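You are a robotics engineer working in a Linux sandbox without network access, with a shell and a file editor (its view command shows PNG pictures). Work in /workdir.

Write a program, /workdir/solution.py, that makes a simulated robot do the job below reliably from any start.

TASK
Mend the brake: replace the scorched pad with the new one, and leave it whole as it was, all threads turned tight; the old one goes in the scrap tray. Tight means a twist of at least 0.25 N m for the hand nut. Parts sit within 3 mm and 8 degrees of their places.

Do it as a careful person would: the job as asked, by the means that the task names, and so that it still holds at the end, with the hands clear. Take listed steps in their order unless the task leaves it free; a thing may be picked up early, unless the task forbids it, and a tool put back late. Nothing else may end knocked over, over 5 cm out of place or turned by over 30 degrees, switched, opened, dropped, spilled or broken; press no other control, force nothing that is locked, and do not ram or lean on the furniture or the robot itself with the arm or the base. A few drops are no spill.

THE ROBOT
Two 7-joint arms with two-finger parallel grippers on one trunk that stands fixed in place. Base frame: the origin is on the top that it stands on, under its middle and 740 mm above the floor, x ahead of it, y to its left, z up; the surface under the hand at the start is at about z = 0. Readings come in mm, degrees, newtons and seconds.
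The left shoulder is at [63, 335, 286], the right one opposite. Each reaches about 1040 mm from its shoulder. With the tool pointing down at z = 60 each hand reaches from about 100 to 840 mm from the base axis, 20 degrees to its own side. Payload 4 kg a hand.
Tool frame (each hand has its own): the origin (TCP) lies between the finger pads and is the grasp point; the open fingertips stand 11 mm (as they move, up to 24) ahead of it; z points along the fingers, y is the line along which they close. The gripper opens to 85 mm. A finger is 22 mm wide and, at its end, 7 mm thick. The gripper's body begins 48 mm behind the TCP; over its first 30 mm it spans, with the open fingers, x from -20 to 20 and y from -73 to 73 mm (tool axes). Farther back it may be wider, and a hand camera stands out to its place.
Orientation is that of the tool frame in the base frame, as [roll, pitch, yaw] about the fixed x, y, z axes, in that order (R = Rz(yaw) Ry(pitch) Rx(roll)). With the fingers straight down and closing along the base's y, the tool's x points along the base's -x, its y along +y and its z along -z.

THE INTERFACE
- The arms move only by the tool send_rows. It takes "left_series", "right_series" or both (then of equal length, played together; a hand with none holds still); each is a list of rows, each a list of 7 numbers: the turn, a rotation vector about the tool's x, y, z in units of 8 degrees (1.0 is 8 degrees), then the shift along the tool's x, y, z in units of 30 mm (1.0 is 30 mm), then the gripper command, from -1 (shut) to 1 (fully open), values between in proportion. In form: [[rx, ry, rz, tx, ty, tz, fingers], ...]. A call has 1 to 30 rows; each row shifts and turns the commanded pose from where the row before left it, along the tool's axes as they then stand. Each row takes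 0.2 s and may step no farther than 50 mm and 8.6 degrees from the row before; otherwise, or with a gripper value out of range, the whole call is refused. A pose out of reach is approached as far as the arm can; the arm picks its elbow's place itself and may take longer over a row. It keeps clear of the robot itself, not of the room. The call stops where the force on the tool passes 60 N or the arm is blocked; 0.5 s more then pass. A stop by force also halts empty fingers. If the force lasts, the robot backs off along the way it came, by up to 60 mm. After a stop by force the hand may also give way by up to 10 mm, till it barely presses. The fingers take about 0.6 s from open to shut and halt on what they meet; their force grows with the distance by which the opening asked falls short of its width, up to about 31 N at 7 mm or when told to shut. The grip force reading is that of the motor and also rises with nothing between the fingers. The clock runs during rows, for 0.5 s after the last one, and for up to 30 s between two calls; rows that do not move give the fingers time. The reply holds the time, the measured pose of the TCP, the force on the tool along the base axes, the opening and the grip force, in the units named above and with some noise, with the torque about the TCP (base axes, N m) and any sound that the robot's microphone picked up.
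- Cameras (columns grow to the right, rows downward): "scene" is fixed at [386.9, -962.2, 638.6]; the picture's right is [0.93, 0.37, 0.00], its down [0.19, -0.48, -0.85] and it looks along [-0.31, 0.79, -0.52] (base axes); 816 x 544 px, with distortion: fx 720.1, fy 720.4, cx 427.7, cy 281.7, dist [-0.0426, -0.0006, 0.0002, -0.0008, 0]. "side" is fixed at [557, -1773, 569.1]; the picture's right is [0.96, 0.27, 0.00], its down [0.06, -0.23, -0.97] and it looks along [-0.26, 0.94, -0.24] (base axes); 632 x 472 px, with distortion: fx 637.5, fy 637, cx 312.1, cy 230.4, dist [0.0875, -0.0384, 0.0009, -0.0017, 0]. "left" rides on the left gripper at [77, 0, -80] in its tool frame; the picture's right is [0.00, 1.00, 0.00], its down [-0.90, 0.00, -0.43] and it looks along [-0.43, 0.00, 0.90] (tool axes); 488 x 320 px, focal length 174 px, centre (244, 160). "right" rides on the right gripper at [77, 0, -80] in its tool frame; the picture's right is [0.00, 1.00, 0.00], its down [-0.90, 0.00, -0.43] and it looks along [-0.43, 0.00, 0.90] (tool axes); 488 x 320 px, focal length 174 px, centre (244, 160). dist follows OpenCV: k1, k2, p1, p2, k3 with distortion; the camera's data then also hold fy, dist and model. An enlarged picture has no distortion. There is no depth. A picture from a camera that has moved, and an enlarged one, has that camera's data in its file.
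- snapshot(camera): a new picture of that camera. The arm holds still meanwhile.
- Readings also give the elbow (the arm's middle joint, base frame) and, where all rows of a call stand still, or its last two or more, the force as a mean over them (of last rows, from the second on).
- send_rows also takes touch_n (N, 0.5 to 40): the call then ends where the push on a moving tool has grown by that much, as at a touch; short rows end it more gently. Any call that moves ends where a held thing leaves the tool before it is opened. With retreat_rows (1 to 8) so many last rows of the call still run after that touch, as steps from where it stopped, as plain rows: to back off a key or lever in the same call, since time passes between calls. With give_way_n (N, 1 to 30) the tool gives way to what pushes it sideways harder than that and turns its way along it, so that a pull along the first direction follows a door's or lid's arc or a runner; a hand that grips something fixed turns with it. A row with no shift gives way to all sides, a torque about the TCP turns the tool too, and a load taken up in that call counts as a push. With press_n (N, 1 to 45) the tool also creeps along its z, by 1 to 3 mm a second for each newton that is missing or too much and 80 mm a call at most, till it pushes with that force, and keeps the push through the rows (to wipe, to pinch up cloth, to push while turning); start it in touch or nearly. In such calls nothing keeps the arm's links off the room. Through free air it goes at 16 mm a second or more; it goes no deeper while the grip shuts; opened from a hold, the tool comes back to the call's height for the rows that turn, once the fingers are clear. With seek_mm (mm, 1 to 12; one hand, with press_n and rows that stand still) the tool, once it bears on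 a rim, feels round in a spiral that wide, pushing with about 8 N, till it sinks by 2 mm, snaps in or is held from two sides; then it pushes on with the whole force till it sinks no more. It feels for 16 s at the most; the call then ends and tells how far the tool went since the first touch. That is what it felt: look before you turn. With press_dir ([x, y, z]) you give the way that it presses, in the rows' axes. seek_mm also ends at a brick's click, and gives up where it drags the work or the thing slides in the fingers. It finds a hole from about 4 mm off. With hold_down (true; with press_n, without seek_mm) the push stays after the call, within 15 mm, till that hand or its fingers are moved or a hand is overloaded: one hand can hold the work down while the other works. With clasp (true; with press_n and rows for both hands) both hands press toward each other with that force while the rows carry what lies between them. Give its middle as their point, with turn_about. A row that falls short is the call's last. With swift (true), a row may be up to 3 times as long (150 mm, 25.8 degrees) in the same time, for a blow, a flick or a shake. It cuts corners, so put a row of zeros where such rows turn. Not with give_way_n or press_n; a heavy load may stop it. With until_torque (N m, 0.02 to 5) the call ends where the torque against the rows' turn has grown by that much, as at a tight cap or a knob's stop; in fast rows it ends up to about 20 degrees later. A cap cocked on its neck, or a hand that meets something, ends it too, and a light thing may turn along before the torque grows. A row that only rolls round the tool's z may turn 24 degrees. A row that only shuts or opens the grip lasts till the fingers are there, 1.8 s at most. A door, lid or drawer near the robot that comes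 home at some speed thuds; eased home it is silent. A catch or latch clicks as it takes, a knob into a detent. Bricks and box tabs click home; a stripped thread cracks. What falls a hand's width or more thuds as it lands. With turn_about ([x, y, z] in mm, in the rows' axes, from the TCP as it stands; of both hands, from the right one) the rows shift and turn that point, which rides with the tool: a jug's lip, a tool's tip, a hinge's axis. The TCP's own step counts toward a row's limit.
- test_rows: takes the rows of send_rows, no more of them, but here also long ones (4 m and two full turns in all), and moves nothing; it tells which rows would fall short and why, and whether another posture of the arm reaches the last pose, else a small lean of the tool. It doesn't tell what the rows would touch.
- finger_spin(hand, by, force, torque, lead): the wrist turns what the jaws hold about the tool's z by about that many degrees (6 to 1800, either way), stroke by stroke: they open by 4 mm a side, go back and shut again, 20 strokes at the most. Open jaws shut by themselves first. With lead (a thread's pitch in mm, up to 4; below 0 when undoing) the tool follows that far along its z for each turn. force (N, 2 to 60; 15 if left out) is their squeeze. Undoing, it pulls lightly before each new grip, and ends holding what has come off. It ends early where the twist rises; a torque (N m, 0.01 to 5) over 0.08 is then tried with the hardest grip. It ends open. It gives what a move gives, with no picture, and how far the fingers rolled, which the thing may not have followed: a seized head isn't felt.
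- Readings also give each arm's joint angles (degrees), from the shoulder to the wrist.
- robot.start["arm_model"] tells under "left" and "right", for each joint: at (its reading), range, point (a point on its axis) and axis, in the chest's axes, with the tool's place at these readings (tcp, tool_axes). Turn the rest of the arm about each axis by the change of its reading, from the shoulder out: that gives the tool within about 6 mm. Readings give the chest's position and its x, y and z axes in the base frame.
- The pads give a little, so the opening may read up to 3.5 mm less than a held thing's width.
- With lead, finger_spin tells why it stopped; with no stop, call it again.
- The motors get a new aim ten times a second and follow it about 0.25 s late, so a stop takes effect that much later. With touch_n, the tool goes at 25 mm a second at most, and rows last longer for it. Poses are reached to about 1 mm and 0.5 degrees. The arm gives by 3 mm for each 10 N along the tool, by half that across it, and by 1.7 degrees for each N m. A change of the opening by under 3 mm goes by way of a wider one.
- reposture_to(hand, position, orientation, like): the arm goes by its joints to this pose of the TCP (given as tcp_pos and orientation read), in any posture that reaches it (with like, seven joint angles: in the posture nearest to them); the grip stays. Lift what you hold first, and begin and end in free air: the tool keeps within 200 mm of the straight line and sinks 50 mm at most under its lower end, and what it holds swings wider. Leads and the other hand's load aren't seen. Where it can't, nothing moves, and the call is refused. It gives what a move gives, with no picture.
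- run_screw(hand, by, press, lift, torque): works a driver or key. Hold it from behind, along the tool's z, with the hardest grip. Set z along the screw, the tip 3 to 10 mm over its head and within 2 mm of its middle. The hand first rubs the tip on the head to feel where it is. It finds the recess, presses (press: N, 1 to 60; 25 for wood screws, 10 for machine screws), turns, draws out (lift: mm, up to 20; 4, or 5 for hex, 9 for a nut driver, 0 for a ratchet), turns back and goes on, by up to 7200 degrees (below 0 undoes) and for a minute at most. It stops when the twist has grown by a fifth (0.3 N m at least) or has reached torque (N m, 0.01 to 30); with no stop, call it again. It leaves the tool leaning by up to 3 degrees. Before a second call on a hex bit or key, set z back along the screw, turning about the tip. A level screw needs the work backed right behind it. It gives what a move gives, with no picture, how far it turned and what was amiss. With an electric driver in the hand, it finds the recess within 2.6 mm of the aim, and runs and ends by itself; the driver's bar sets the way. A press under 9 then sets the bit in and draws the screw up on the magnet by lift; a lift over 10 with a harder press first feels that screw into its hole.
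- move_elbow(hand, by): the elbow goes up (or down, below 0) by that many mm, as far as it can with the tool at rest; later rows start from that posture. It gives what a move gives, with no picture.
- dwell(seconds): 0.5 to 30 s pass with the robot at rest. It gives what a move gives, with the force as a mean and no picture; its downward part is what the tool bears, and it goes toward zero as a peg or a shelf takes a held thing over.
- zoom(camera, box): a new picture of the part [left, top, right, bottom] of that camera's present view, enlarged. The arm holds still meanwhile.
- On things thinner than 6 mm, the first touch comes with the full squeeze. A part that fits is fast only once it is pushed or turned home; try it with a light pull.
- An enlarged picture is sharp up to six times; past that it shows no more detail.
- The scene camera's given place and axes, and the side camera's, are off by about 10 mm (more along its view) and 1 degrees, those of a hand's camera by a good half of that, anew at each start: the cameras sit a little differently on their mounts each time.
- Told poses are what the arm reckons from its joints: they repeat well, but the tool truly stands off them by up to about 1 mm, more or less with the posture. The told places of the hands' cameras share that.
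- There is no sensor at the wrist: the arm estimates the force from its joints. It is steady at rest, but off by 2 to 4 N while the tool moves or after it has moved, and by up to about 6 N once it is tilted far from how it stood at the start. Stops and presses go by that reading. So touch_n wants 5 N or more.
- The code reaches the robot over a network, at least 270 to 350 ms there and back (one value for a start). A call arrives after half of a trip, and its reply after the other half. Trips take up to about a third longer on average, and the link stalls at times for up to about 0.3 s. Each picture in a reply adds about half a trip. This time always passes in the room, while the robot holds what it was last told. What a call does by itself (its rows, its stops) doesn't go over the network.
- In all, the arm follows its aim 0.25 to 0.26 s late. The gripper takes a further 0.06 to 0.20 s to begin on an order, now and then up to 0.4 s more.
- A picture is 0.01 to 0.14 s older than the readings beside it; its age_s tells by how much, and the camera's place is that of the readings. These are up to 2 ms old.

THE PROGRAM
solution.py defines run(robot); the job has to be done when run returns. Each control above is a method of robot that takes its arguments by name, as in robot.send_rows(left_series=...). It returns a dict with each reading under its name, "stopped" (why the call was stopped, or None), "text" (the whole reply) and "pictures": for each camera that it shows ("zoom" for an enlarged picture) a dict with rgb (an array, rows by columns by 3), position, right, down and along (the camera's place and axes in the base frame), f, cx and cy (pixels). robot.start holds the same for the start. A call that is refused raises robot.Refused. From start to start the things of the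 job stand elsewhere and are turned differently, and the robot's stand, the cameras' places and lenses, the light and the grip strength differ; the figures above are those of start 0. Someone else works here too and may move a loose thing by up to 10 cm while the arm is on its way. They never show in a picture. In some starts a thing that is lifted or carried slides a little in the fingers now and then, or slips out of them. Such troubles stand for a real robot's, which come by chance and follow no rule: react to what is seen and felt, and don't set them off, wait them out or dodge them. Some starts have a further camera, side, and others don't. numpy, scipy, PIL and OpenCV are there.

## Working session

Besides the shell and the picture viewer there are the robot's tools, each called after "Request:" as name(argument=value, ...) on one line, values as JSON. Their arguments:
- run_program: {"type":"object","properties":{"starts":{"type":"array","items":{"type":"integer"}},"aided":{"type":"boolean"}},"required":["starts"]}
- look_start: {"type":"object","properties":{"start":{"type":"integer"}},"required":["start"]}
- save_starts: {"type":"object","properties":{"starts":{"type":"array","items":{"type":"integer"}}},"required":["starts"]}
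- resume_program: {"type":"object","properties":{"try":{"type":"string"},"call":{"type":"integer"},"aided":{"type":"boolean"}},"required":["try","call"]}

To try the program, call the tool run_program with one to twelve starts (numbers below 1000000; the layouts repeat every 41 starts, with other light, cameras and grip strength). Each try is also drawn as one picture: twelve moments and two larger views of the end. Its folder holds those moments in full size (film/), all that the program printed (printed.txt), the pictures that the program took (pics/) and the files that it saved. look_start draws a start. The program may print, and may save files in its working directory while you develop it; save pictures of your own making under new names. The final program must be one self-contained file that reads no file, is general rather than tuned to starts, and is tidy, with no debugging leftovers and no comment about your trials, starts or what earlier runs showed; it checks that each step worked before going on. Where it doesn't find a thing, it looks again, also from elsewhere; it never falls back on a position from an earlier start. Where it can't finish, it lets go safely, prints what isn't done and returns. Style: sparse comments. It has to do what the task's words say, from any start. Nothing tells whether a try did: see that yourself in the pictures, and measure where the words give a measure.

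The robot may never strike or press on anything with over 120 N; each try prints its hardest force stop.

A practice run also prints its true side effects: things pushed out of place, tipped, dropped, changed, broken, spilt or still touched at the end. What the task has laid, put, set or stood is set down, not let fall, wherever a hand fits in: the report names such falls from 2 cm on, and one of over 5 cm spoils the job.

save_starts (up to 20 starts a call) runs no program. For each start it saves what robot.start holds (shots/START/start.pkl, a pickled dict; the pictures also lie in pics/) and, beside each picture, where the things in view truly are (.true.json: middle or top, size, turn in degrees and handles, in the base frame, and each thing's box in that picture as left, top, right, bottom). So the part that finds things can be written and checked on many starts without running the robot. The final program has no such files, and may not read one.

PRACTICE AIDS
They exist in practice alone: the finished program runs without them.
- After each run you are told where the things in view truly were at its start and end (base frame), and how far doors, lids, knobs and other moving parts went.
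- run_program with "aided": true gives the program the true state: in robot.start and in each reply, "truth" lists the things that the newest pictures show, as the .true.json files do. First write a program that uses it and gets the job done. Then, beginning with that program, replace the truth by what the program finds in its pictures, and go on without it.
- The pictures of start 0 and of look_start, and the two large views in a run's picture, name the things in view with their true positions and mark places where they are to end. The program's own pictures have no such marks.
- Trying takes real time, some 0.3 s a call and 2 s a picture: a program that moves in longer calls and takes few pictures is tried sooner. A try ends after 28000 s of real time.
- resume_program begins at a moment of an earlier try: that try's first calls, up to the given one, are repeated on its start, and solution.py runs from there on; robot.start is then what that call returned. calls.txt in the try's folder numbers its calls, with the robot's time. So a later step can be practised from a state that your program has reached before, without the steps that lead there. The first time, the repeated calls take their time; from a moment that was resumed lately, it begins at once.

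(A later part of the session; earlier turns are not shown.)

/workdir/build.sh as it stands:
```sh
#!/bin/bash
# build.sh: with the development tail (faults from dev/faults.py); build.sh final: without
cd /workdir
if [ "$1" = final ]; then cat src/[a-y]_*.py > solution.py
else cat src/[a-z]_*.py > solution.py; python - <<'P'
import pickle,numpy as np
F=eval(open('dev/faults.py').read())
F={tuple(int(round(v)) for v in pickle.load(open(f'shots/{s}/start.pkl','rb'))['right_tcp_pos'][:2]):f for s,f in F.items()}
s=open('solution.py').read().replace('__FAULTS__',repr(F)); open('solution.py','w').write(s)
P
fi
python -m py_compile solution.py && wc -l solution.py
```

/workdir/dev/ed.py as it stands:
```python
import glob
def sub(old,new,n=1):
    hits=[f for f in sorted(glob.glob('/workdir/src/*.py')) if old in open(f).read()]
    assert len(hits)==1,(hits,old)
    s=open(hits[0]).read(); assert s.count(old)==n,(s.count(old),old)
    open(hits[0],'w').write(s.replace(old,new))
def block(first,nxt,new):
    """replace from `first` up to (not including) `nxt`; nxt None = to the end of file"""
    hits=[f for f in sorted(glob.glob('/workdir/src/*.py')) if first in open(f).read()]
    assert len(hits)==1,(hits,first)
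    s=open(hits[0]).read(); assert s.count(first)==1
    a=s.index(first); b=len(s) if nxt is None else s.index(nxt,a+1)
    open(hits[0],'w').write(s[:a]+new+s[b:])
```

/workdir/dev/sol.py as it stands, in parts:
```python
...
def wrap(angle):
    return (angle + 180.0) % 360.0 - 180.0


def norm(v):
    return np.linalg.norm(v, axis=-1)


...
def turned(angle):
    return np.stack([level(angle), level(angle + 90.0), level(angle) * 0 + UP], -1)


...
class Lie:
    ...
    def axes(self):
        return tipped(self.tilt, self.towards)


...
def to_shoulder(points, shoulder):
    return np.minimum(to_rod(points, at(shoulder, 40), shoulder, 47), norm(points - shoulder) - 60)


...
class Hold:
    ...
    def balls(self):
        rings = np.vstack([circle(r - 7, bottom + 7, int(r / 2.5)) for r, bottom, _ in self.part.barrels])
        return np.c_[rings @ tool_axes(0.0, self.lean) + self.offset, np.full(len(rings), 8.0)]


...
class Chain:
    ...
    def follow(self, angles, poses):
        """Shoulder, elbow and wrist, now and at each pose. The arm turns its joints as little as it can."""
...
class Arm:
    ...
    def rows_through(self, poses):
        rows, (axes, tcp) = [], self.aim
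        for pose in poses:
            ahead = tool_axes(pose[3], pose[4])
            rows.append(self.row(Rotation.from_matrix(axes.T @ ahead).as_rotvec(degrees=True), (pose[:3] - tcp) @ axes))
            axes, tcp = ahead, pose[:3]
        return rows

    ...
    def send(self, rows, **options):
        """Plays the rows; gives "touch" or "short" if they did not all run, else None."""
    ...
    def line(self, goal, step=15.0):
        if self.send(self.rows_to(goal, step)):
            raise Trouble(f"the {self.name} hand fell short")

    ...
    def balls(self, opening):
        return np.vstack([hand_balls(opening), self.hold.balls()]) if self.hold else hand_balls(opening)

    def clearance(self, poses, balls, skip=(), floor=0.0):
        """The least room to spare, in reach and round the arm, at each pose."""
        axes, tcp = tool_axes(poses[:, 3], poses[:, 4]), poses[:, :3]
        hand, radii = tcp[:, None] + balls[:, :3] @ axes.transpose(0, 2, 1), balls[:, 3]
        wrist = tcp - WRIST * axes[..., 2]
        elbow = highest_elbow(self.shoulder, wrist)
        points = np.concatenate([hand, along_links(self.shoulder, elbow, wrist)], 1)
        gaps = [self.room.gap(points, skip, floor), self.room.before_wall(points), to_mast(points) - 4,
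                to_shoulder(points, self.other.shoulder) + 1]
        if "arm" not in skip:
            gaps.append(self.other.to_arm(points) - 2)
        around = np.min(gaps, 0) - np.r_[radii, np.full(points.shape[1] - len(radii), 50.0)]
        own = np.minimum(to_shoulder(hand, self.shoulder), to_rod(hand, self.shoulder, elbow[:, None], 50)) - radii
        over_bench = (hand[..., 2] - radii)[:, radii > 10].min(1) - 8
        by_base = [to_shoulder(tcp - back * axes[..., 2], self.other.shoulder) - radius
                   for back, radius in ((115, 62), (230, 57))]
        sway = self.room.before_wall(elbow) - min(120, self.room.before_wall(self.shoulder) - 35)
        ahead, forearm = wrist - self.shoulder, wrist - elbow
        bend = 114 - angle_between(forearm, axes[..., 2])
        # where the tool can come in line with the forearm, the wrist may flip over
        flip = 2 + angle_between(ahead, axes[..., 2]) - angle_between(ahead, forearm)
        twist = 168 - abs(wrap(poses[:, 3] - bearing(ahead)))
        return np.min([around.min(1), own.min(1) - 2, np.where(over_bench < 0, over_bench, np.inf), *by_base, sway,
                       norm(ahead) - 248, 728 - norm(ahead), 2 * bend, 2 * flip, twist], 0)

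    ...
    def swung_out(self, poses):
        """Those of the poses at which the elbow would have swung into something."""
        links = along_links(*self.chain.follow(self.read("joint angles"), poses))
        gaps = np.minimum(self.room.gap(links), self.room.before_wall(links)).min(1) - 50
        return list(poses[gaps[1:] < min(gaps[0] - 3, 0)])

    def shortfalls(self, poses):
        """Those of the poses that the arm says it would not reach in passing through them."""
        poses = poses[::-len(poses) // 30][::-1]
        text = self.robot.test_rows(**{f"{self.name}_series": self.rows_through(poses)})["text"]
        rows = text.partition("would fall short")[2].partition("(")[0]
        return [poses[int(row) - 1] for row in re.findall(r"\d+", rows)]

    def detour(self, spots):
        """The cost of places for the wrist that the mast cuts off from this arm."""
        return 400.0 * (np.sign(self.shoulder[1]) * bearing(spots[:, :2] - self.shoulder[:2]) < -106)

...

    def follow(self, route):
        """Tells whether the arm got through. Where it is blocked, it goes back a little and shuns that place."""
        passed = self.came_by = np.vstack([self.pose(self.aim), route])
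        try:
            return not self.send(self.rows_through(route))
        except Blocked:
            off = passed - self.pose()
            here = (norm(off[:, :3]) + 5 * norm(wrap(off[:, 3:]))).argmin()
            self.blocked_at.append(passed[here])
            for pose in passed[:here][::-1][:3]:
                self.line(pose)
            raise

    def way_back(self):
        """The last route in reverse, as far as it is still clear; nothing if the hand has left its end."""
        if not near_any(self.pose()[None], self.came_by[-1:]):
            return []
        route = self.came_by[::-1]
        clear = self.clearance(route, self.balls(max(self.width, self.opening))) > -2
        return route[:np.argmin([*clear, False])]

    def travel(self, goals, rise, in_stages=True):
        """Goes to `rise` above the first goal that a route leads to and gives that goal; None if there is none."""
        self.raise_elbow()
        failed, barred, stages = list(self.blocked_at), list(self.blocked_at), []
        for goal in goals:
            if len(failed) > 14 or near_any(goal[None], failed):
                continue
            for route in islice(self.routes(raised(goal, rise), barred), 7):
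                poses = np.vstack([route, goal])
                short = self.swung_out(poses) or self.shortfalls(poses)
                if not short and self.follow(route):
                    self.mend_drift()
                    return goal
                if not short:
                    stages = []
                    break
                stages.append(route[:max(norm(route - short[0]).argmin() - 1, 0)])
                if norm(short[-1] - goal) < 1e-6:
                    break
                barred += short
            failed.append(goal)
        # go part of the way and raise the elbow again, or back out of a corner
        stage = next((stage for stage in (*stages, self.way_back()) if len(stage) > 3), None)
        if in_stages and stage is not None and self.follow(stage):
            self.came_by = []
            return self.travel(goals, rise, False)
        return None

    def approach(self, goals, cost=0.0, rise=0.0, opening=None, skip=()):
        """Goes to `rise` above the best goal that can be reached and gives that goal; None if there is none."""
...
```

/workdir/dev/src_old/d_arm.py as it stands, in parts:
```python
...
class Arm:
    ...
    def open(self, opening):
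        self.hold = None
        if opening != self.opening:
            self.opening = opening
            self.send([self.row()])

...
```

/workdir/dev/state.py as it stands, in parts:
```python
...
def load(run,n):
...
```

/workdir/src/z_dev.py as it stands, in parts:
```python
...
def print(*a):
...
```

```bash
cd /workdir && cp -r src src_043 && cd dev && cat > e44.py <<'E'
from ed import *
sub('''        by_base = [to_shoulder(tcp - back * axes[..., 2], self.other.shoulder) - radius
                   for back, radius in ((115, 62), (230, 57))]
''','''        # the arm itself gives the other one's base a wider berth
        base = self.other.shoulder + [4, 4 * np.sign(self.other.shoulder[1]), 0]
        by_base = [to_shoulder(tcp - back * axes[..., 2], base) - radius for back, radius in ((108, 62), (230, 57))]
        by_base.append((to_shoulder(hand, base) - radii - 0.2 * abs(balls[:, 1]))[:, radii > 18].min(1))
''')
sub('''    def follow(self, route):
        """Tells whether the arm got through. Where it is blocked, it goes back a little and shuns that place."""
        passed = self.came_by = np.vstack([self.pose(self.aim), route])
        try:
            return not self.send(self.rows_through(route))
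        except Blocked:
            off = passed - self.pose()
            here = (norm(off[:, :3]) + 5 * norm(wrap(off[:, 3:]))).argmin()
            self.blocked_at.append(passed[here])
            for pose in passed[:here][::-1][:3]:
                self.line(pose)
            raise
''','''    def follow(self, route):
        """Tells whether the arm got through."""
        self.came_by = np.vstack([self.pose(self.aim), route])
        try:
            short = self.send(self.rows_through(route))
        except Blocked:
            self.back_off()
            raise
        if short:
            self.back_off()
        return not short

    def back_off(self):
        """Goes back a little from where the arm was held up, and shuns that place."""
        off = self.came_by - self.pose()
        here = (norm(off[:, :3]) + 5 * norm(wrap(off[:, 3:]))).argmin()
        self.blocked_at.append(self.came_by[here])
        for pose in self.came_by[:here][::-1][:3]:
            self.line(pose)
''')
sub('''    def detour(self, spots):
''','''    def hitches(self, poses):
        return self.swung_out(poses) or self.shortfalls(poses)

    def detour(self, spots):
''')
sub('''                poses = np.vstack([route, goal])
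                short = self.swung_out(poses) or self.shortfalls(poses)
''','''                short = self.hitches(np.vstack([route, goal]))
''')
sub('''                stages.append(route[:max(norm(route - short[0]).argmin() - 1, 0)])
                if norm(short[-1] - goal) < 1e-6:
                    break
                barred += short
''','''                reached = norm(route - short[0]).argmin()
                stages.append(route[:max(reached - 1, 0)])
                stuck = norm(short[-1] - goal) < 1e-6
                if stuck and reached > len(route) / 2 - 1:
                    break
                barred += short[:1] if stuck else short
''')
sub('''        # go part of the way and raise the elbow again, or back out of a corner
        stage = next((stage for stage in (*stages, self.way_back()) if len(stage) > 3), None)
        if in_stages and stage is not None and self.follow(stage):
            self.came_by = []
            return self.travel(goals, rise, False)
        return None
''','''        # go part of the way and raise the elbow again, or back out of a corner
        for stage in (*stages, self.way_back()) if in_stages else ():
            if len(stage) > 3 and not self.hitches(stage):
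                self.follow(stage)
                self.came_by = []
                return self.travel(goals, rise, False)
        return None
''')
E
python3 e44.py && cd .. && ./build.sh && cat dev/kin.py
```

```text
2178 solution.py
"""Planner feasibility on made-up layouts, with a kinematic stand-in for the robot and no vision."""
import sys; sys.path.insert(0,'/workdir/dev')
from util import *
import sol, io, contextlib, traceback
from multiprocessing import Pool
S0=start(0)
class Fake:
    class Refused(Exception): pass
    def __init__(s):
        s.start=S0; s.r={k:v for k,v in S0.items() if k!='pictures'}; s.r['stopped']=None; s.r['text']=''
        s.ch={n:Chain(S0['arm_model'][n],S0['chest position']) for n in('left','right')}
        s.q={n:np.array(S0[n+'_joint angles'],float) for n in s.ch}; s.width=None; s.rows=0
    def ik(s,n,axes,tcp,up=False):
        ch,q=s.ch[n],s.q[n]
        for i in range(40 if up else 3):
            p,a,t=ch.posture(q)
            J=np.c_[np.cross(a,p[-1]-p[:-1])/1000,a]
            e=np.r_[(tcp-p[-1])/1000,Rotation.from_matrix(axes@t.T).as_rotvec()]
            d=J@np.linalg.solve(J.T@J+1e-4*np.eye(6),e)
            if up and i<37:
                N=np.linalg.svd(J.T)[2][-1]; g=np.r_[np.cross(a[:3],p[3]-p[:3])[:,2],0,0,0,0]@N
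                d+=N*np.clip(g/600,-.12,.12)
            q=q+np.degrees(d)
        s.q[n]=q; s.r[n+'_joint angles']=q; s.r[n+'_elbow']=ch.posture(q)[0][3]
    def tool(s,n): return Rotation.from_euler('xyz',s.r[n+'_orientation'],degrees=True).as_matrix(),np.array(s.r[n+'_tcp_pos'],float)
    def send_rows(s,**k):
        n='left' if 'left_series' in k else 'right'; axes,tcp=s.job.arms[n=='right'].aim
        for row in np.array(k[n+'_series']):
            assert norm(row[:3]*8)<=(24 if abs(row[:2]).max()<1e-6 else 8.6) and norm(row[3:6]*30)<=50
            axes,tcp=axes@rotation(8*row[:3]),tcp+axes@(30*row[3:6]); s.ik(n,axes,tcp); s.rows+=1
        w=(row[6]+1)*42.5
        s.r[n+'_gripper_width']=w if w>1 else s.width
        s.r[n+'_tcp_pos']=tcp; s.r[n+'_orientation']=Rotation.from_matrix(axes).as_euler('xyz',degrees=True)
        return dict(s.r)
    def move_elbow(s,hand,by): s.ik(hand,*s.tool(hand),True); return dict(s.r)
    def test_rows(s,**k): return dict(text='')
Arm.look=lambda s,*a:None
def feel_down(s,height,force=8,way=UP):
    extra={7:14.0,9:6.0}.get(force,0.0); pose=s.pose(s.aim)
    s.send(s.rows_to(raised(pose,(height+extra-pose[2])*way/way[2]),30)); return extra
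Arm.feel_down=feel_down
class Sim(Job):
    def __init__(s,robot,L):
        super().__init__(robot); s.L=L; robot.job=s; s.true={NEW_PAD:Lie(at(L['pad'],10))}
    def survey(s):
        L,room=s.L,s.room; near=at(L['brake'])
        for arm in s.arms:
            _,y,_,h,_=arm.pose(); goals=grid(span(40,40),span(40,40),[0],span(20,20),[0])+[250,np.clip(y,-500,500),380,h,0]
            arm.approach(goals,norm(goals-goals.mean(0)))
        s.main=s.arm=max(s.arms,key=lambda a:norm(at(a.shoulder)-near)); s.main.other.stand_aside([near])
        if not s.look_round(near): raise Trouble('no look round')
        room.brake,room.leaflet,room.reach=L['brake'].copy(),L['leaflet'],L['reach']; room.parts={p:Lie(room.seat(p)) for p in STACK}
    def find_tray(s): s.room.tray=s.L['tray']
    def tray_in(s,v): return True
    def of_bench(s,v): return v
    def find(s,part):
        lie=s.true.get(part) or Lie(s.room.lost[part])
        for _ in range(2):
            if not s.overlook(at(lie.middle,30),LOW): raise Trouble('cannot overlook '+part.name)
        s.room.put(part,lie); s.viewpoints=[]
    def sight(s,part,lie,half=12): s.room.put(part,lie); s.true[part]=s.room.parts[part]
    def centre_on_nut(s):
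        goals=raised(grasps(NUT,[s.room.seat(NUT)],HEADINGS,[0.0]),45)
        for side in(90,-90): s.main.go(goals,abs(wrap(HEADINGS-bearing(s.room.stud-s.main.shoulder)-side)),opening=NUT.opening)
    def find_scorched_pad(s):
        room=s.room; s.use(s.main); s.overlook(at(room.brake,PAD_TOP),NEAR)
        pads=in_base(POCKETS,room.brake); k=s.L['k']
        room.pocket,room.sound_pads=pads[k],np.delete(pads,k,0); room.parts[OLD_PAD]=Lie(room.pocket)
    def grip(s,part,*a): s.robot.width=part.width; s.true.pop(part,None); super().grip(part,*a)
    def unscrew(s):
        lo,hi=s.swing(); s.L['swing']=hi-lo; s.reach_nut(lo,hi); s.robot.width=NUT.width; s.main.set_fingers(SHUT)
        s.main.take_hold(NUT,Lie(s.room.seat(NUT))); s.main.rise(OVER_SHAFT+9-102)
    def tighten(s):
        lo,hi=s.swing(); s.fetch(s.main,NUT,[0.0]); h=np.linspace(lo+30,hi,8)
        s.lower_onto(NUT,at(s.room.brake,THREAD_START),h,hi-h,5); s.main.release(NUT.opening); s.room.put(NUT,Lie(s.room.seat(NUT))); s.main.rise(45)
def R(a): return turned(float(a))[:2,:2]
def layout(stand,seed):
    rng=np.random.default_rng(seed); yaw,x,y=stand
    brake=np.r_[-R(yaw)@[x,y],yaw]; B=lambda p,a=0:np.r_[brake[:2]+R(yaw)@p,yaw+a]
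    room=Room(); room.shoulders=[np.array([60.,s*330,286]) for s in(1,-1)]; room.brake=brake
    for _ in range(3000):
        leaf=B([rng.uniform(-140,140),rng.uniform(210,350)],rng.uniform(-20,20)); room.leaflet=leaf; room.tray=None
        if room.to_robot(in_base(LEAFLET_SOLID,leaf)).min()<0: continue
        if rng.random()<.35: tray=B([300,60])
        else:
            a=rng.uniform(0,6.283); tray=B(rng.uniform(150,300)*np.array([np.cos(a),np.sin(a)]),rng.uniform(-180,180))
        pts=in_base(outline(rectangle(TRAY_HALF,15),9)[0],tray); own=in_thing(pts,brake)
        if room.gap(pts).min()<8 or room.to_robot(pts).min()<15 or own[:,1].min()<-200 or room.to_robot(at(tray,15))<40: continue
        room.tray=tray
        a=rng.uniform(0,6.283); pad=at(B(rng.uniform(120,340)*np.array([np.cos(a),np.sin(a)])),10); own=in_thing(pad,brake)
        if room.gap(pad)<22 or room.to_robot(pad)<45 or not -190<own[1]<200 or to_rectangle(pad,tray,TRAY_HALF)<25 or norm(pad)>700: continue
        return dict(brake=brake,leaflet=leaf,tray=tray,pad=pad,k=5,reach=np.array([585,rng.uniform(360,480),585,230.]))
def one(a):
    L=layout(*a)
    if L is None: return a,None,[],0,None
    out=io.StringIO()
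    with contextlib.redirect_stdout(out):
        f=Fake(); job=Sim(f,L); steps=job.steps()
        while steps and job.achieve(*steps[0][1:]): del steps[0]
    return a,steps[0][0] if steps else 'ok',list(dict.fromkeys(out.getvalue().replace('Setback: ','').split('\n')[:-1])),f.rows,L
sol.TRIES=4
if __name__=='__main__':
    stands=eval(sys.argv[1]); n=int(sys.argv[2]); off=int(sys.argv[3]) if len(sys.argv)>3 else 0
    res=[]
    with Pool(int(__import__('os').cpu_count())) as p:
        for a,r,msg,rows,L in p.imap(one,[(s,off+i+100*j) for j,s in enumerate(stands) for i in range(n)]):
            res.append(r)
            if r!='ok' or msg: print(a,r,msg,L and {k:np.round(L[k]) for k in('brake','tray','pad','k')},flush=True)
    print(res.count('ok'),'of',len([r for r in res if r]))
```

```bash
cd /workdir/dev && cat util.py | head -40; ls ../shots | wc -l; python3 - <<'E'
from util import *
import json,glob,collections
S=collections.defaultdict(list)
for s in range(41):
    T=[]
    for f in glob.glob(f'/workdir/shots/{s}/pics/*.true.json'):
        d=json.load(open(f)); T+= d if isinstance(d,list) else d.get('things',[])
    t=[x for x in T if x['name'] in('hand nut','pressure plate')]
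    if not t: print(s,'none'); continue
    c=np.array(t[0].get('centre')); yaw=t[0]['yaw']
    R=turned(float(yaw))[:2,:2]; xy=-R.T@c[:2]
    d=min(np.hypot(c[0]-60,abs(c[1])-330),999)
    S[(int(round(yaw)),int(round(xy[0],-1)),int(round(xy[1],-1)))].append((s,int(d)))
for k,v in S.items(): print(k,v)
E
```

```text
import sys,json,glob,pickle,time,cv2,numpy as np
np.set_printoptions(precision=1,suppress=True,linewidth=200)
src=''.join(open(f).read() for f in sorted(glob.glob('/workdir/src/[a-y]_*.py')))
if open('/workdir/dev/sol.py').read()!=src: open('/workdir/dev/sol.py','w').write(src)
from sol import *
def truth(s):
    T={}
    for f in sorted(glob.glob(f'/workdir/shots/{s}/pics/*.true.json')):
        for t in json.load(open(f))['things']:
            T[t['name']]=np.array([*t.get('centre',t.get('top'))[:2],t['yaw']])
    return T
def start(s): return pickle.load(open(f'/workdir/shots/{s}/start.pkl','rb'))
def pic(f):
    c=json.load(open(f+'.json')); c['rgb']=cv2.imread(f+'.png')[:,:,::-1]; return c
def tool_of(c):
    C=np.array([c['right'],c['down'],c['along']]).T; N=np.array([[0,1,0],[-.9027,0,-.4304],[-.4304,0,.9027]]).T
    R=C@N.T; return R,np.array(c['position'])-R@[77,0,-80]
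def draw(v,body,axes,origin,im=None,col=(0,255,0),k=1):
    if im is None:
        im=(255*v.rgb[:,:,::-1]**.7*(0.6+0.4*v.free[...,None])).astype(np.uint8).copy(); im=cv2.resize(im,None,fx=k,fy=k)
    for u in v.project(body.edges(v,axes,origin)[0]@axes.T+origin): cv2.circle(im,(int((u[0]+.5)*k),int((u[1]+.5)*k)),1 if k>1 else 0,col,-1)
    return im
def tile(ims,cols,out='/workdir/pics/t.png',k=1):
    h=max(i.shape[0] for i in ims); w=max(i.shape[1] for i in ims)
    ims=[np.pad(i,((0,h-i.shape[0]),(0,w-i.shape[1]),(0,0))) for i in ims]
    while len(ims)%cols: ims.append(ims[0]*0)
    im=np.vstack([np.hstack(ims[i:i+cols]) for i in range(0,len(ims),cols)])
    cv2.imwrite(out,cv2.resize(im,None,fx=k,fy=k,interpolation=cv2.INTER_AREA))
63
(-45, -200, 50) [(0, 159), (27, 159)]
(-45, -350, 50) [(1, 159), (4, 159), (5, 159), (6, 159), (9, 159), (13, 159), (14, 159), (18, 159), (22, 159), (23, 159), (25, 159), (29, 159), (31, 159), (33, 159), (34, 159), (36, 159), (37, 159), (38, 159)]
(-90, 50, -150) [(2, 294), (8, 294)]
(90, 150, 50) [(3, 180), (20, 180), (26, 180), (39, 180)]
(-135, 350, 50) [(7, 159), (28, 159), (35, 159)]
(-90, -150, -150) [(10, 201)]
(-45, -300, 50) [(11, 142), (30, 143)]
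(-90, 150, -150) [(12, 201), (16, 201)]
(-45, -250, 50) [(15, 143), (24, 143), (32, 143), (40, 143)]
(90, 200, 100) [(17, 136)]
(-90, -50, -150) [(19, 294)]
(-45, -150, 50) [(21, 189)]
```

```bash
cd /workdir/dev && (timeout 3000 python3 kin.py "[(-45,-200,50),(-45,-350,50),(90,150,50),(-135,350,50),(-45,-300,50),(-45,-250,50),(90,200,100)]" 20 7000 > kin3.txt 2>&1 &) ; echo started
```

```text
started
```

Request:
run_program(starts=[434,427,421,440,425,442,450,410,417,413,436,437], aided=true)

```text
start 434: the program ran to its end; ended at 966 s after 474 calls; force stops 0; side effects: none; picture: runs/045_start434/film.png
truly, at the start (base frame, mm): new pad middle [244.0, -306.0, 10.0], turned -99.0 degrees; pad middle [172.0, -243.0, 32.0], turned -45.0 degrees; pad middle [110.0, -181.0, 32.0], turned -45.0 degrees; pad middle [99.0, -224.0, 32.0], turned -45.0 degrees; pressure plate middle [141.0, -212.0, 52.0], turned -45.0 degrees; brake spring middle [141.0, -212.0, 73.0], turned -45.0 degrees; thrust collar middle [141.0, -212.0, 88.0], turned -45.0 degrees; hand nut middle [141.0, -212.0, 102.0], turned -45.0 degrees; scorched pad middle [130.0, -255.0, 32.0], turned -45.0 degrees; scrap tray top [240.0, -459.0, 4.0], turned 130.0 degrees; leaflet middle [388.0, -108.0, 133.0], turned -42.0 degrees; scrap tray middle [240.0, -459.0, 15.0], turned 130.0 degrees
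truly, at the end (base frame, mm): new pad middle [130.0, -255.0, 32.0], turned -89.0 degrees; pad middle [173.0, -243.0, 32.0], turned -45.0 degrees; pad middle [184.0, -201.0, 32.0], turned -45.0 degrees; pad middle [110.0, -181.0, 32.0], turned -45.0 degrees; pad middle [99.0, -223.0, 32.0], turned -45.0 degrees; pressure plate middle [141.0, -212.0, 53.0], turned -45.0 degrees; brake spring middle [141.0, -213.0, 73.0], turned -45.0 degrees; thrust collar middle [4.0, -40.0, 5.0], turned -153.0 degrees; hand nut middle [302.0, -262.0, 9.0], turned 13.0 degrees; scorched pad middle [242.0, -460.0, 14.0], turned -42.0 degrees; scrap tray top [240.0, -459.0, 4.0], turned 130.0 degrees; leaflet middle [388.0, -108.0, 133.0], turned -42.0 degrees; scrap tray middle [240.0, -459.0, 15.0], turned 130.0 degrees
[182] Setback: the thrust collar is not where it should be.
[210] Setback: the thrust collar is not to be found.
[243] Setback: the thrust collar is not to be found.
[273] Setback: the thrust collar is not to be found.
[308] Setback: the thrust collar is not to be found.
[340] Setback: the thrust collar is not to be found.
[372] Setback: the thrust collar is not to be found.
[412] Setback: the thrust collar is not to be found.
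[442] Setback: the thrust collar is not to be found.
[472] Setback: the thrust collar is not to be found.
[472] Not done: put in the thrust collar; screw the hand nut tight; check the scrap tray; move the hand clear

start 427: the program ran to its end; ended at 613 s after 278 calls; force stops 0; side effects: none; picture: runs/045_start427/film.png
truly, at the start (base frame, mm): new pad middle [234.0, -37.0, 10.0], turned 59.0 degrees; pad middle [62.0, -222.0, 32.0], turned 90.0 degrees; pad middle [100.0, -244.0, 32.0], turned 90.0 degrees; pad middle [138.0, -222.0, 32.0], turned 90.0 degrees; pressure plate middle [100.0, -200.0, 52.0], turned 90.0 degrees; brake spring middle [100.0, -200.0, 73.0], turned 90.0 degrees; thrust collar middle [100.0, -200.0, 88.0], turned 90.0 degrees; hand nut middle [100.0, -200.0, 102.0], turned 90.0 degrees; scorched pad middle [138.0, -178.0, 32.0], turned 90.0 degrees
truly, at the end (base frame, mm): new pad middle [139.0, -178.0, 32.0], turned 135.0 degrees; pad middle [100.0, -156.0, 32.0], turned 90.0 degrees; pad middle [62.0, -222.0, 32.0], turned 90.0 degrees; pad middle [100.0, -244.0, 32.0], turned 90.0 degrees; pad middle [138.0, -222.0, 32.0], turned 90.0 degrees; pressure plate middle [100.0, -200.0, 52.0], turned 87.0 degrees; brake spring middle [100.0, -200.0, 73.0], turned 90.0 degrees; thrust collar middle [100.0, -201.0, 88.0], turned 88.0 degrees; hand nut middle [100.0, -200.0, 102.0], turned 94.0 degrees; scorched pad middle [129.0, 36.0, 14.0], turned 49.0 degrees; scrap tray top [134.0, 35.0, 4.0], turned -103.0 degrees; scrap tray middle [134.0, 35.0, 15.0], turned -103.0 degrees; leaflet middle [-140.0, -295.0, 133.0], turned 85.0 degrees
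[151] Setback: the new pad is not where it should be.
[278] The brake is mended.

start 421: the program ran to its end; ended at 595 s after 252 calls; force stops 0; side effects: none; picture: runs/045_start421/film.png
truly, at the start (base frame, mm): new pad middle [176.0, -457.0, 10.0], turned 138.0 degrees; pad middle [208.0, -279.0, 32.0], turned -45.0 degrees; pad middle [146.0, -216.0, 32.0], turned -45.0 degrees; pad middle [134.0, -259.0, 32.0], turned -45.0 degrees; pressure plate middle [177.0, -248.0, 52.0], turned -45.0 degrees; brake spring middle [177.0, -248.0, 73.0], turned -45.0 degrees; thrust collar middle [177.0, -248.0, 88.0], turned -45.0 degrees; hand nut middle [177.0, -248.0, 102.0], turned -45.0 degrees; scorched pad middle [165.0, -290.0, 32.0], turned -45.0 degrees; scrap tray top [308.0, -368.0, 4.0], turned 25.0 degrees; leaflet middle [421.0, -115.0, 133.0], turned -57.0 degrees; scrap tray middle [308.0, -368.0, 15.0], turned 25.0 degrees
truly, at the end (base frame, mm): new pad middle [166.0, -290.0, 32.0], turned 134.0 degrees; pad middle [208.0, -279.0, 32.0], turned -45.0 degrees; pad middle [146.0, -216.0, 32.0], turned -45.0 degrees; pad middle [134.0, -259.0, 32.0], turned -45.0 degrees; pressure plate middle [177.0, -248.0, 52.0], turned -45.0 degrees; brake spring middle [177.0, -248.0, 73.0], turned -7.0 degrees; thrust collar middle [177.0, -247.0, 88.0], turned -48.0 degrees; hand nut middle [177.0, -248.0, 102.0], turned 2.0 degrees; scorched pad middle [307.0, -371.0, 14.0], turned -26.0 degrees; scrap tray top [308.0, -368.0, 4.0], turned 25.0 degrees; scrap tray middle [308.0, -368.0, 15.0], turned 25.0 degrees; leaflet middle [421.0, -115.0, 133.0], turned -57.0 degrees
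[252] The brake is mended.

start 440: the program ran to its end; ended at 650 s after 276 calls; force stops 0; side effects: none; picture: runs/045_start440/film.png
truly, at the start (base frame, mm): new pad middle [290.0, -324.0, 10.0], turned -16.0 degrees; pad middle [208.0, -279.0, 32.0], turned -45.0 degrees; pad middle [188.0, -205.0, 32.0], turned -45.0 degrees; pad middle [146.0, -216.0, 32.0], turned -45.0 degrees; pad middle [134.0, -259.0, 32.0], turned -45.0 degrees; pressure plate middle [177.0, -247.0, 52.0], turned -45.0 degrees; brake spring middle [177.0, -247.0, 73.0], turned -45.0 degrees; thrust collar middle [177.0, -247.0, 88.0], turned -45.0 degrees; hand nut middle [177.0, -247.0, 102.0], turned -45.0 degrees; scorched pad middle [165.0, -290.0, 32.0], turned -45.0 degrees; scrap tray top [431.0, -417.0, 4.0], turned -45.0 degrees; leaflet middle [353.0, -55.0, 133.0], turned -52.0 degrees; scrap tray middle [431.0, -417.0, 15.0], turned -45.0 degrees
truly, at the end (base frame, mm): new pad middle [165.0, -290.0, 32.0], turned -19.0 degrees; pad middle [208.0, -279.0, 32.0], turned -45.0 degrees; pad middle [219.0, -236.0, 32.0], turned -45.0 degrees; pad middle [188.0, -205.0, 32.0], turned -45.0 degrees; pad middle [146.0, -217.0, 32.0], turned -45.0 degrees; pad middle [134.0, -259.0, 32.0], turned -49.0 degrees; pressure plate middle [177.0, -248.0, 52.0], turned -43.0 degrees; brake spring middle [176.0, -248.0, 73.0], turned -51.0 degrees; thrust collar middle [177.0, -247.0, 88.0], turned -51.0 degrees; hand nut middle [177.0, -247.0, 102.0], turned 77.0 degrees; scorched pad middle [421.0, -411.0, 14.0], turned -32.0 degrees; scrap tray top [431.0, -417.0, 4.0], turned -45.0 degrees; leaflet middle [353.0, -55.0, 133.0], turned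 -52.0 degrees; scrap tray middle [431.0, -417.0, 15.0], turned -45.0 degrees
[162] Setback: the pressure plate slipped out of the fingers.
[276] The brake is mended.

start 425: the program ran to its end; ended at 614 s after 260 calls; force stops 0; side effects: none; picture: runs/045_start425/film.png
truly, at the start (base frame, mm): new pad middle [275.0, -437.0, 10.0], turned -116.0 degrees; pad middle [172.0, -243.0, 32.0], turned -45.0 degrees; pad middle [184.0, -201.0, 32.0], turned -45.0 degrees; pad middle [110.0, -181.0, 32.0], turned -45.0 degrees; pad middle [99.0, -224.0, 32.0], turned -45.0 degrees; pressure plate middle [141.0, -212.0, 52.0], turned -45.0 degrees; brake spring middle [141.0, -212.0, 73.0], turned -45.0 degrees; thrust collar middle [141.0, -212.0, 88.0], turned -45.0 degrees; hand nut middle [141.0, -212.0, 102.0], turned -45.0 degrees; scorched pad middle [130.0, -255.0, 32.0], turned -45.0 degrees; scrap tray top [396.0, -382.0, 4.0], turned -45.0 degrees; leaflet middle [294.0, 62.0, 133.0], turned -43.0 degrees; scrap tray middle [396.0, -382.0, 15.0], turned -45.0 degrees
truly, at the end (base frame, mm): new pad middle [130.0, -255.0, 32.0], turned 15.0 degrees; pad middle [172.0, -243.0, 32.0], turned -45.0 degrees; pad middle [184.0, -201.0, 32.0], turned -45.0 degrees; pad middle [110.0, -181.0, 32.0], turned -45.0 degrees; pad middle [99.0, -223.0, 32.0], turned -46.0 degrees; pressure plate middle [142.0, -212.0, 52.0], turned -51.0 degrees; brake spring middle [142.0, -213.0, 73.0], turned -46.0 degrees; thrust collar middle [142.0, -212.0, 88.0], turned -48.0 degrees; hand nut middle [141.0, -212.0, 102.0], turned -33.0 degrees; scorched pad middle [392.0, -379.0, 14.0], turned -28.0 degrees; scrap tray top [396.0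, -382.0, 4.0], turned -45.0 degrees; scrap tray middle [396.0, -382.0, 15.0], turned -45.0 degrees; leaflet middle [294.0, 62.0, 133.0], turned -43.0 degrees
[260] The brake is mended.

start 442: the program ran to its end; ended at 625 s after 261 calls; force stops 0; side effects: none; picture: runs/045_start442/film.png
truly, at the start (base frame, mm): new pad middle [262.0, -450.0, 10.0], turned 23.0 degrees; pad middle [172.0, -243.0, 32.0], turned -45.0 degrees; pad middle [153.0, -170.0, 32.0], turned -45.0 degrees; pad middle [110.0, -181.0, 32.0], turned -45.0 degrees; pad middle [99.0, -224.0, 32.0], turned -45.0 degrees; pressure plate middle [141.0, -212.0, 52.0], turned -45.0 degrees; brake spring middle [141.0, -212.0, 73.0], turned -45.0 degrees; thrust collar middle [141.0, -212.0, 88.0], turned -45.0 degrees; hand nut middle [141.0, -212.0, 102.0], turned -45.0 degrees; scorched pad middle [130.0, -255.0, 32.0], turned -45.0 degrees; scrap tray top [316.0, -330.0, 4.0], turned -159.0 degrees; leaflet middle [383.0, 27.0, 133.0], turned -52.0 degrees; scrap tray middle [316.0, -330.0, 15.0], turned -159.0 degrees
truly, at the end (base frame, mm): new pad middle [130.0, -255.0, 32.0], turned 5.0 degrees; pad middle [173.0, -243.0, 32.0], turned -45.0 degrees; pad middle [153.0, -170.0, 32.0], turned -45.0 degrees; pad middle [110.0, -181.0, 32.0], turned -45.0 degrees; pad middle [99.0, -224.0, 32.0], turned -45.0 degrees; pressure plate middle [142.0, -213.0, 52.0], turned 9.0 degrees; brake spring middle [141.0, -212.0, 73.0], turned -32.0 degrees; thrust collar middle [141.0, -212.0, 88.0], turned -48.0 degrees; hand nut middle [141.0, -212.0, 102.0], turned -33.0 degrees; scorched pad middle [310.0, -332.0, 14.0], turned -41.0 degrees; scrap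 tray top [316.0, -330.0, 4.0], turned -159.0 degrees; scrap tray middle [316.0, -330.0, 15.0], turned -159.0 degrees; leaflet middle [383.0, 27.0, 133.0], turned -52.0 degrees
[261] The brake is mended.

start 450: the program ran to its end; ended at 620 s after 250 calls; force stops 0; side effects: none; picture: runs/045_start450/film.png
truly, at the start (base frame, mm): new pad middle [339.0, -259.0, 10.0], turned 133.0 degrees; pad middle [172.0, -243.0, 32.0], turned -45.0 degrees; pad middle [110.0, -181.0, 32.0], turned -45.0 degrees; pad middle [99.0, -224.0, 32.0], turned -45.0 degrees; pressure plate middle [141.0, -212.0, 52.0], turned -45.0 degrees; brake spring middle [141.0, -212.0, 73.0], turned -45.0 degrees; thrust collar middle [141.0, -212.0, 88.0], turned -45.0 degrees; hand nut middle [141.0, -212.0, 102.0], turned -45.0 degrees; scorched pad middle [130.0, -255.0, 32.0], turned -45.0 degrees; scrap tray top [264.0, -490.0, 4.0], turned 47.0 degrees; scrap tray middle [264.0, -490.0, 15.0], turned 47.0 degrees; leaflet middle [240.0, 41.0, 133.0], turned -45.0 degrees
truly, at the end (base frame, mm): new pad middle [130.0, -255.0, 32.0], turned 156.0 degrees; pad middle [172.0, -244.0, 32.0], turned -45.0 degrees; pad middle [110.0, -181.0, 32.0], turned -45.0 degrees; pad middle [99.0, -223.0, 32.0], turned -45.0 degrees; pressure plate middle [141.0, -213.0, 52.0], turned -45.0 degrees; brake spring middle [142.0, -213.0, 73.0], turned -49.0 degrees; thrust collar middle [141.0, -212.0, 88.0], turned -46.0 degrees; hand nut middle [141.0, -212.0, 102.0], turned -35.0 degrees; scorched pad middle [265.0, -481.0, 14.0], turned -27.0 degrees; scrap tray top [264.0, -490.0, 4.0], turned 47.0 degrees; scrap tray middle [264.0, -490.0, 15.0],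 turned 47.0 degrees; leaflet middle [240.0, 41.0, 133.0], turned -45.0 degrees
[250] The brake is mended.

start 410: the program ran to its end; ended at 621 s after 253 calls; force stops 0; side effects: none; picture: runs/045_start410/film.png
truly, at the start (base frame, mm): new pad middle [150.0, -355.0, 10.0], turned 147.0 degrees; pad middle [137.0, -208.0, 32.0], turned -45.0 degrees; pad middle [75.0, -146.0, 32.0], turned -45.0 degrees; pad middle [64.0, -188.0, 32.0], turned -45.0 degrees; pressure plate middle [106.0, -177.0, 52.0], turned -45.0 degrees; brake spring middle [106.0, -177.0, 73.0], turned -45.0 degrees; thrust collar middle [106.0, -177.0, 88.0], turned -45.0 degrees; hand nut middle [106.0, -177.0, 102.0], turned -45.0 degrees; scorched pad middle [95.0, -219.0, 32.0], turned -45.0 degrees; scrap tray top [259.0, -286.0, 4.0], turned -175.0 degrees; leaflet middle [323.0, -2.0, 133.0], turned -39.0 degrees; scrap tray middle [259.0, -286.0, 15.0], turned -175.0 degrees
truly, at the end (base frame, mm): new pad middle [95.0, -220.0, 32.0], turned -157.0 degrees; pad middle [137.0, -208.0, 32.0], turned -45.0 degrees; pad middle [75.0, -146.0, 32.0], turned -45.0 degrees; pad middle [63.0, -188.0, 32.0], turned -45.0 degrees; pressure plate middle [106.0, -177.0, 52.0], turned -129.0 degrees; brake spring middle [107.0, -177.0, 73.0], turned -15.0 degrees; thrust collar middle [106.0, -177.0, 88.0], turned -45.0 degrees; hand nut middle [106.0, -177.0, 102.0], turned 3.0 degrees; scorched pad middle [259.0, -286.0, 14.0], turned -46.0 degrees; scrap tray top [259.0, -286.0, 4.0], turned -175.0 degrees; scrap tray middle [259.0, -286.0, 15.0], turned -175.0 degrees; leaflet middle [323.0, -2.0, 133.0], turned -39.0 degrees
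[253] The brake is mended.

start 417: the program ran to its end; ended at 560 s after 234 calls; force stops 0; side effects: none; picture: runs/045_start417/film.png
truly, at the start (base frame, mm): new pad middle [363.0, 327.0, 10.0], turned 89.0 degrees; pad middle [255.0, 271.0, 32.0], turned -135.0 degrees; pad middle [243.0, 314.0, 32.0], turned -135.0 degrees; pad middle [201.0, 325.0, 32.0], turned -135.0 degrees; pressure plate middle [212.0, 283.0, 52.0], turned -135.0 degrees; brake spring middle [212.0, 283.0, 73.0], turned -135.0 degrees; thrust collar middle [212.0, 283.0, 88.0], turned -135.0 degrees; hand nut middle [212.0, 283.0, 102.0], turned -135.0 degrees; scrap tray top [131.0, 120.0, 4.0], turned 85.0 degrees; leaflet middle [466.0, 93.0, 133.0], turned -148.0 degrees; scrap tray middle [131.0, 120.0, 15.0], turned 85.0 degrees
truly, at the end (base frame, mm): new pad middle [170.0, 294.0, 32.0], turned 167.0 degrees; pad middle [255.0, 272.0, 32.0], turned -135.0 degrees; pad middle [243.0, 314.0, 32.0], turned -135.0 degrees; pad middle [201.0, 325.0, 32.0], turned -135.0 degrees; pressure plate middle [212.0, 283.0, 52.0], turned -82.0 degrees; brake spring middle [212.0, 283.0, 73.0], turned -135.0 degrees; thrust collar middle [212.0, 283.0, 88.0], turned -132.0 degrees; hand nut middle [212.0, 283.0, 102.0], turned -85.0 degrees; scorched pad middle [128.0, 118.0, 14.0], turned -109.0 degrees; scrap tray top [131.0, 120.0, 4.0], turned 85.0 degrees; scrap tray middle [131.0, 120.0, 15.0], turned 85.0 degrees; leaflet middle [466.0, 93.0, 133.0], turned -148.0 degrees
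[234] The brake is mended.

start 413: the program ran to its end; ended at 574 s after 237 calls; force stops 0; side effects: none; picture: runs/045_start413/film.png
truly, at the start (base frame, mm): new pad middle [188.0, -91.0, 10.0], turned 75.0 degrees; pad middle [50.0, -106.0, 32.0], turned 90.0 degrees; pad middle [88.0, -172.0, 32.0], turned 90.0 degrees; pressure plate middle [50.0, -150.0, 52.0], turned 90.0 degrees; brake spring middle [50.0, -150.0, 73.0], turned 90.0 degrees; thrust collar middle [50.0, -150.0, 88.0], turned 90.0 degrees; hand nut middle [50.0, -150.0, 102.0], turned 90.0 degrees; scorched pad middle [88.0, -128.0, 32.0], turned 90.0 degrees; scrap tray top [167.0, 112.0, 4.0], turned 65.0 degrees
truly, at the end (base frame, mm): new pad middle [88.0, -128.0, 32.0], turned -11.0 degrees; pad middle [50.0, -106.0, 32.0], turned 90.0 degrees; pad middle [88.0, -172.0, 32.0], turned 90.0 degrees; pressure plate middle [50.0, -150.0, 52.0], turned 135.0 degrees; brake spring middle [50.0, -150.0, 73.0], turned 90.0 degrees; thrust collar middle [50.0, -150.0, 88.0], turned 107.0 degrees; hand nut middle [50.0, -150.0, 102.0], turned 139.0 degrees; scorched pad middle [161.0, 112.0, 14.0], turned -169.0 degrees; scrap tray top [167.0, 112.0, 4.0], turned 65.0 degrees; scrap tray middle [167.0, 112.0, 15.0], turned 65.0 degrees; leaflet middle [-207.0, -55.0, 133.0], turned 76.0 degrees
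[237] The brake is mended.

start 436: the program ran to its end; ended at 613 s after 253 calls; force stops 0; side effects: none; picture: runs/045_start436/film.png
truly, at the start (base frame, mm): new pad middle [185.0, 152.0, 10.0], turned -165.0 degrees; pad middle [50.0, -106.0, 32.0], turned 90.0 degrees; pad middle [88.0, -172.0, 32.0], turned 90.0 degrees; pressure plate middle [50.0, -150.0, 52.0], turned 90.0 degrees; brake spring middle [50.0, -150.0, 73.0], turned 90.0 degrees; thrust collar middle [50.0, -150.0, 88.0], turned 90.0 degrees; hand nut middle [50.0, -150.0, 102.0], turned 90.0 degrees; scorched pad middle [88.0, -128.0, 32.0], turned 90.0 degrees; scrap tray top [194.0, -12.0, 4.0], turned -149.0 degrees
truly, at the end (base frame, mm): new pad middle [88.0, -128.0, 32.0], turned 124.0 degrees; pad middle [50.0, -106.0, 32.0], turned 90.0 degrees; pad middle [88.0, -172.0, 32.0], turned 90.0 degrees; pressure plate middle [50.0, -150.0, 52.0], turned 105.0 degrees; brake spring middle [50.0, -151.0, 73.0], turned 76.0 degrees; thrust collar middle [50.0, -150.0, 88.0], turned 91.0 degrees; hand nut middle [50.0, -150.0, 102.0], turned 160.0 degrees; scorched pad middle [188.0, -12.0, 14.0], turned 161.0 degrees; scrap tray top [194.0, -12.0, 4.0], turned -149.0 degrees; scrap tray middle [194.0, -12.0, 15.0], turned -149.0 degrees
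[253] The brake is mended.

start 437: the program ran to its end; ended at 580 s after 238 calls; force stops 0; side effects: none; picture: runs/045_start437/film.png
truly, at the start (base frame, mm): new pad middle [215.0, -124.0, 10.0], turned -84.0 degrees; pad middle [137.0, -208.0, 32.0], turned -45.0 degrees; pad middle [149.0, -165.0, 32.0], turned -45.0 degrees; pad middle [117.0, -134.0, 32.0], turned -45.0 degrees; pad middle [75.0, -146.0, 32.0], turned -45.0 degrees; pad middle [64.0, -188.0, 32.0], turned -45.0 degrees; pressure plate middle [106.0, -177.0, 52.0], turned -45.0 degrees; brake spring middle [106.0, -177.0, 73.0], turned -45.0 degrees; thrust collar middle [106.0, -177.0, 88.0], turned -45.0 degrees; hand nut middle [106.0, -177.0, 102.0], turned -45.0 degrees; scorched pad middle [95.0, -219.0, 32.0], turned -45.0 degrees; scrap tray top [254.0, -420.0, 4.0], turned -26.0 degrees; leaflet middle [385.0, -16.0, 133.0], turned -62.0 degrees; scrap tray middle [254.0, -420.0, 15.0], turned -26.0 degrees
truly, at the end (base frame, mm): new pad middle [95.0, -219.0, 32.0], turned 1.0 degrees; pad middle [138.0, -208.0, 32.0], turned -45.0 degrees; pad middle [149.0, -165.0, 32.0], turned -45.0 degrees; pad middle [117.0, -134.0, 32.0], turned -45.0 degrees; pad middle [75.0, -146.0, 32.0], turned -45.0 degrees; pad middle [63.0, -188.0, 32.0], turned -45.0 degrees; pressure plate middle [106.0, -177.0, 52.0], turned -45.0 degrees; brake spring middle [107.0, -177.0, 73.0], turned -45.0 degrees; thrust collar middle [106.0, -177.0, 88.0], turned -45.0 degrees; hand nut middle [106.0, -177.0, 102.0], turned 0.0 degrees; scorched pad middle [253.0, -420.0, 14.0], turned -57.0 degrees; scrap tray top [254.0, -420.0, 4.0], turned -26.0 degrees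; scrap tray middle [254.0, -420.0, 15.0], turned -26.0 degrees; leaflet middle [385.0, -16.0, 133.0], turned -62.0 degrees
[238] The brake is mended.
```

```bash
cd /workdir && dev/L 045_start434 178 212 190; ls runs/045_start434/pics | sed -n '25,60p' | tr '\n' ' '; grep -n "MAST" src/a_model.py; cat dev/kin3.txt
```

```text
[178 398] send l 4 [141.0, -212.2, 145.2] [-179.9 0. -44.7] F [-1.9, 0.7, -2.6] w 50.40 
[179 398] shifted brake spring [ 141.4 -212. 73. ] 12.00 -> [ 141.2 -212.3 73. ] tilt 0/0 met 0.54 0.91 true ([141.0, -213.0, 73.0], 0, -45.0)
[179 398] STEP put_in thrust collar
[181 402] MOVED thrust collar [61.0, -102.0, 5.0] [29.0, -67.0, 5.0] last seen 180
[181 402] send l 7 [60.2, -102.1, 61.9] [-179.7 0.1 -44.7] F [-0.9, 2.3, -0.6] w 54.50 
[182 402] MOVED thrust collar [29.0, -67.0, 5.0] [4.0, -40.0, 5.0] last seen 181
[182 402] shifted thrust collar [ 60.9 -101.8 5. ] 12.00 -> None met 0.07 0.07 true ([4.0, -40.0, 5.0], 0, -153.0)
[182 402] PRINT Setback: the thrust collar is not where it should be.
[184 406] send l 9 [61.0, -141.6, 300.2] [179.9 0. -59.9] F [-1.2, 3.0, -0.5] w 54.50 
[185 406] vote 1 [array([ 6., -48.]), array([-240., -192.])]
[187 409] send l 7 [5.1, -89.0, 189.5] [179.8 -0.1 -29.9] F [0.0, 1.5, -0.4] w 54.50 
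[190 416] send l 25 [-33.5, -208.3, 189.7] [-179.8 -0.1 149.8] F [-0.6, 1.4, -0.6] w 54.50 
[191 416] tumbled thrust collar 2675 -> 0 met 0.47 0.67 0.32 0.51 0.47 0.63 0.31 0.43 true ([4.0, -40.0, 5.0], 0, -153.0)
[192 422] move l 0 {'by': 300} [-33.7, -208.3, 189.9] [-179.9 0. 150. ] F [0.6, 1.3, -0.9] w 54.50 EL 264 234 53 ['left hand out of reach, approached as far as the arm can: row 1']
[194 426] send l 13 [-79.8, -232.1, 189.6] [-180. 0.1 -119.5] F [-1.2, 2.4, 0.8] w 54.50 EL 265 271 19 
[197 431] send l 17 [-79.6, -192.7, 190.4] [-179.7 0.1 120.1] F [0.7, 0.8, -1.4] w 54.50 EL 251 211 56 
[198 431] tumbled thrust collar 4805 -> 0 met 0.54 0.63 0.04 0.01 0.53 0.60 0.07 0.13 true ([4.0, -40.0, 5.0], 0, -153.0)
[200 438] send l 9 [100.7, -21.5, 189.6] [-179.7 -0.1 179.9] F [-1.4, 0.7, -1.6] w 54.50 
[203 444] send l 21 [140.5, 18.3, 190.0] [179.8 0.2 -29.8] F [0.2, 2.4, -1.6] w 54.50 
[204 444] tumbled thrust collar 5577 -> 0 met 0.49 0.67 0.25 0.56 0.35 0.64 0.33 0.52 true ([4.0, -40.0, 5.0], 0, -153.0)
[206 450] send l 6 [140.8, -12.0, 249.4] [179.8 0.1 0.2] F [-1.3, 1.1, -0.3] w 54.50 
[209 455] send l 13 [-58.3, -212.2, 250.3] [-179.8 0. -90.1] F [-0.7, -0.2, -0.3] w 54.50 EL 266 226 50 
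[210 455] tumbled thrust collar 11906 -> 0 met 0.33 0.42 0.49 0.46 0.40 0.43 0.34 0.60 true ([4.0, -40.0, 5.0], 0, -153.0)
[210 455] PRINT Setback: the thrust collar is not to be found.
026_left.json 026_left.png 028_scene.json 028_scene.png 029_side.json 029_side.png 034_left.json 034_left.png 038_zoom.json 038_zoom.png 041_zoom.json 041_zoom.png 045_zoom.json 045_zoom.png 050_zoom.json 050_zoom.png 116_zoom.json 116_zoom.png 128_zoom.json 128_zoom.png 141_zoom.json 141_zoom.png 154_zoom.json 154_zoom.png 157_zoom.json 157_zoom.png 166_left.json 166_left.png 170_zoom.json 170_zoom.png 174_zoom.json 174_zoom.png 187_zoom.json 187_zoom.png 190_zoom.json 190_zoom.png 169:MAST_ROD = np.array([(-5.0, 0, 110), (-160, 0, 740)])
170:MAST_SOLIDS = (np.vstack([circle(46, z, 12) for z in (0, 90)]), grid([-117, 73], [-30, 30], [85, 125]),
171:               (np.linspace(*MAST_ROD, 20)[:, None] + circle(21, 0, 8)).reshape(-1, 3))
140 of 140
```

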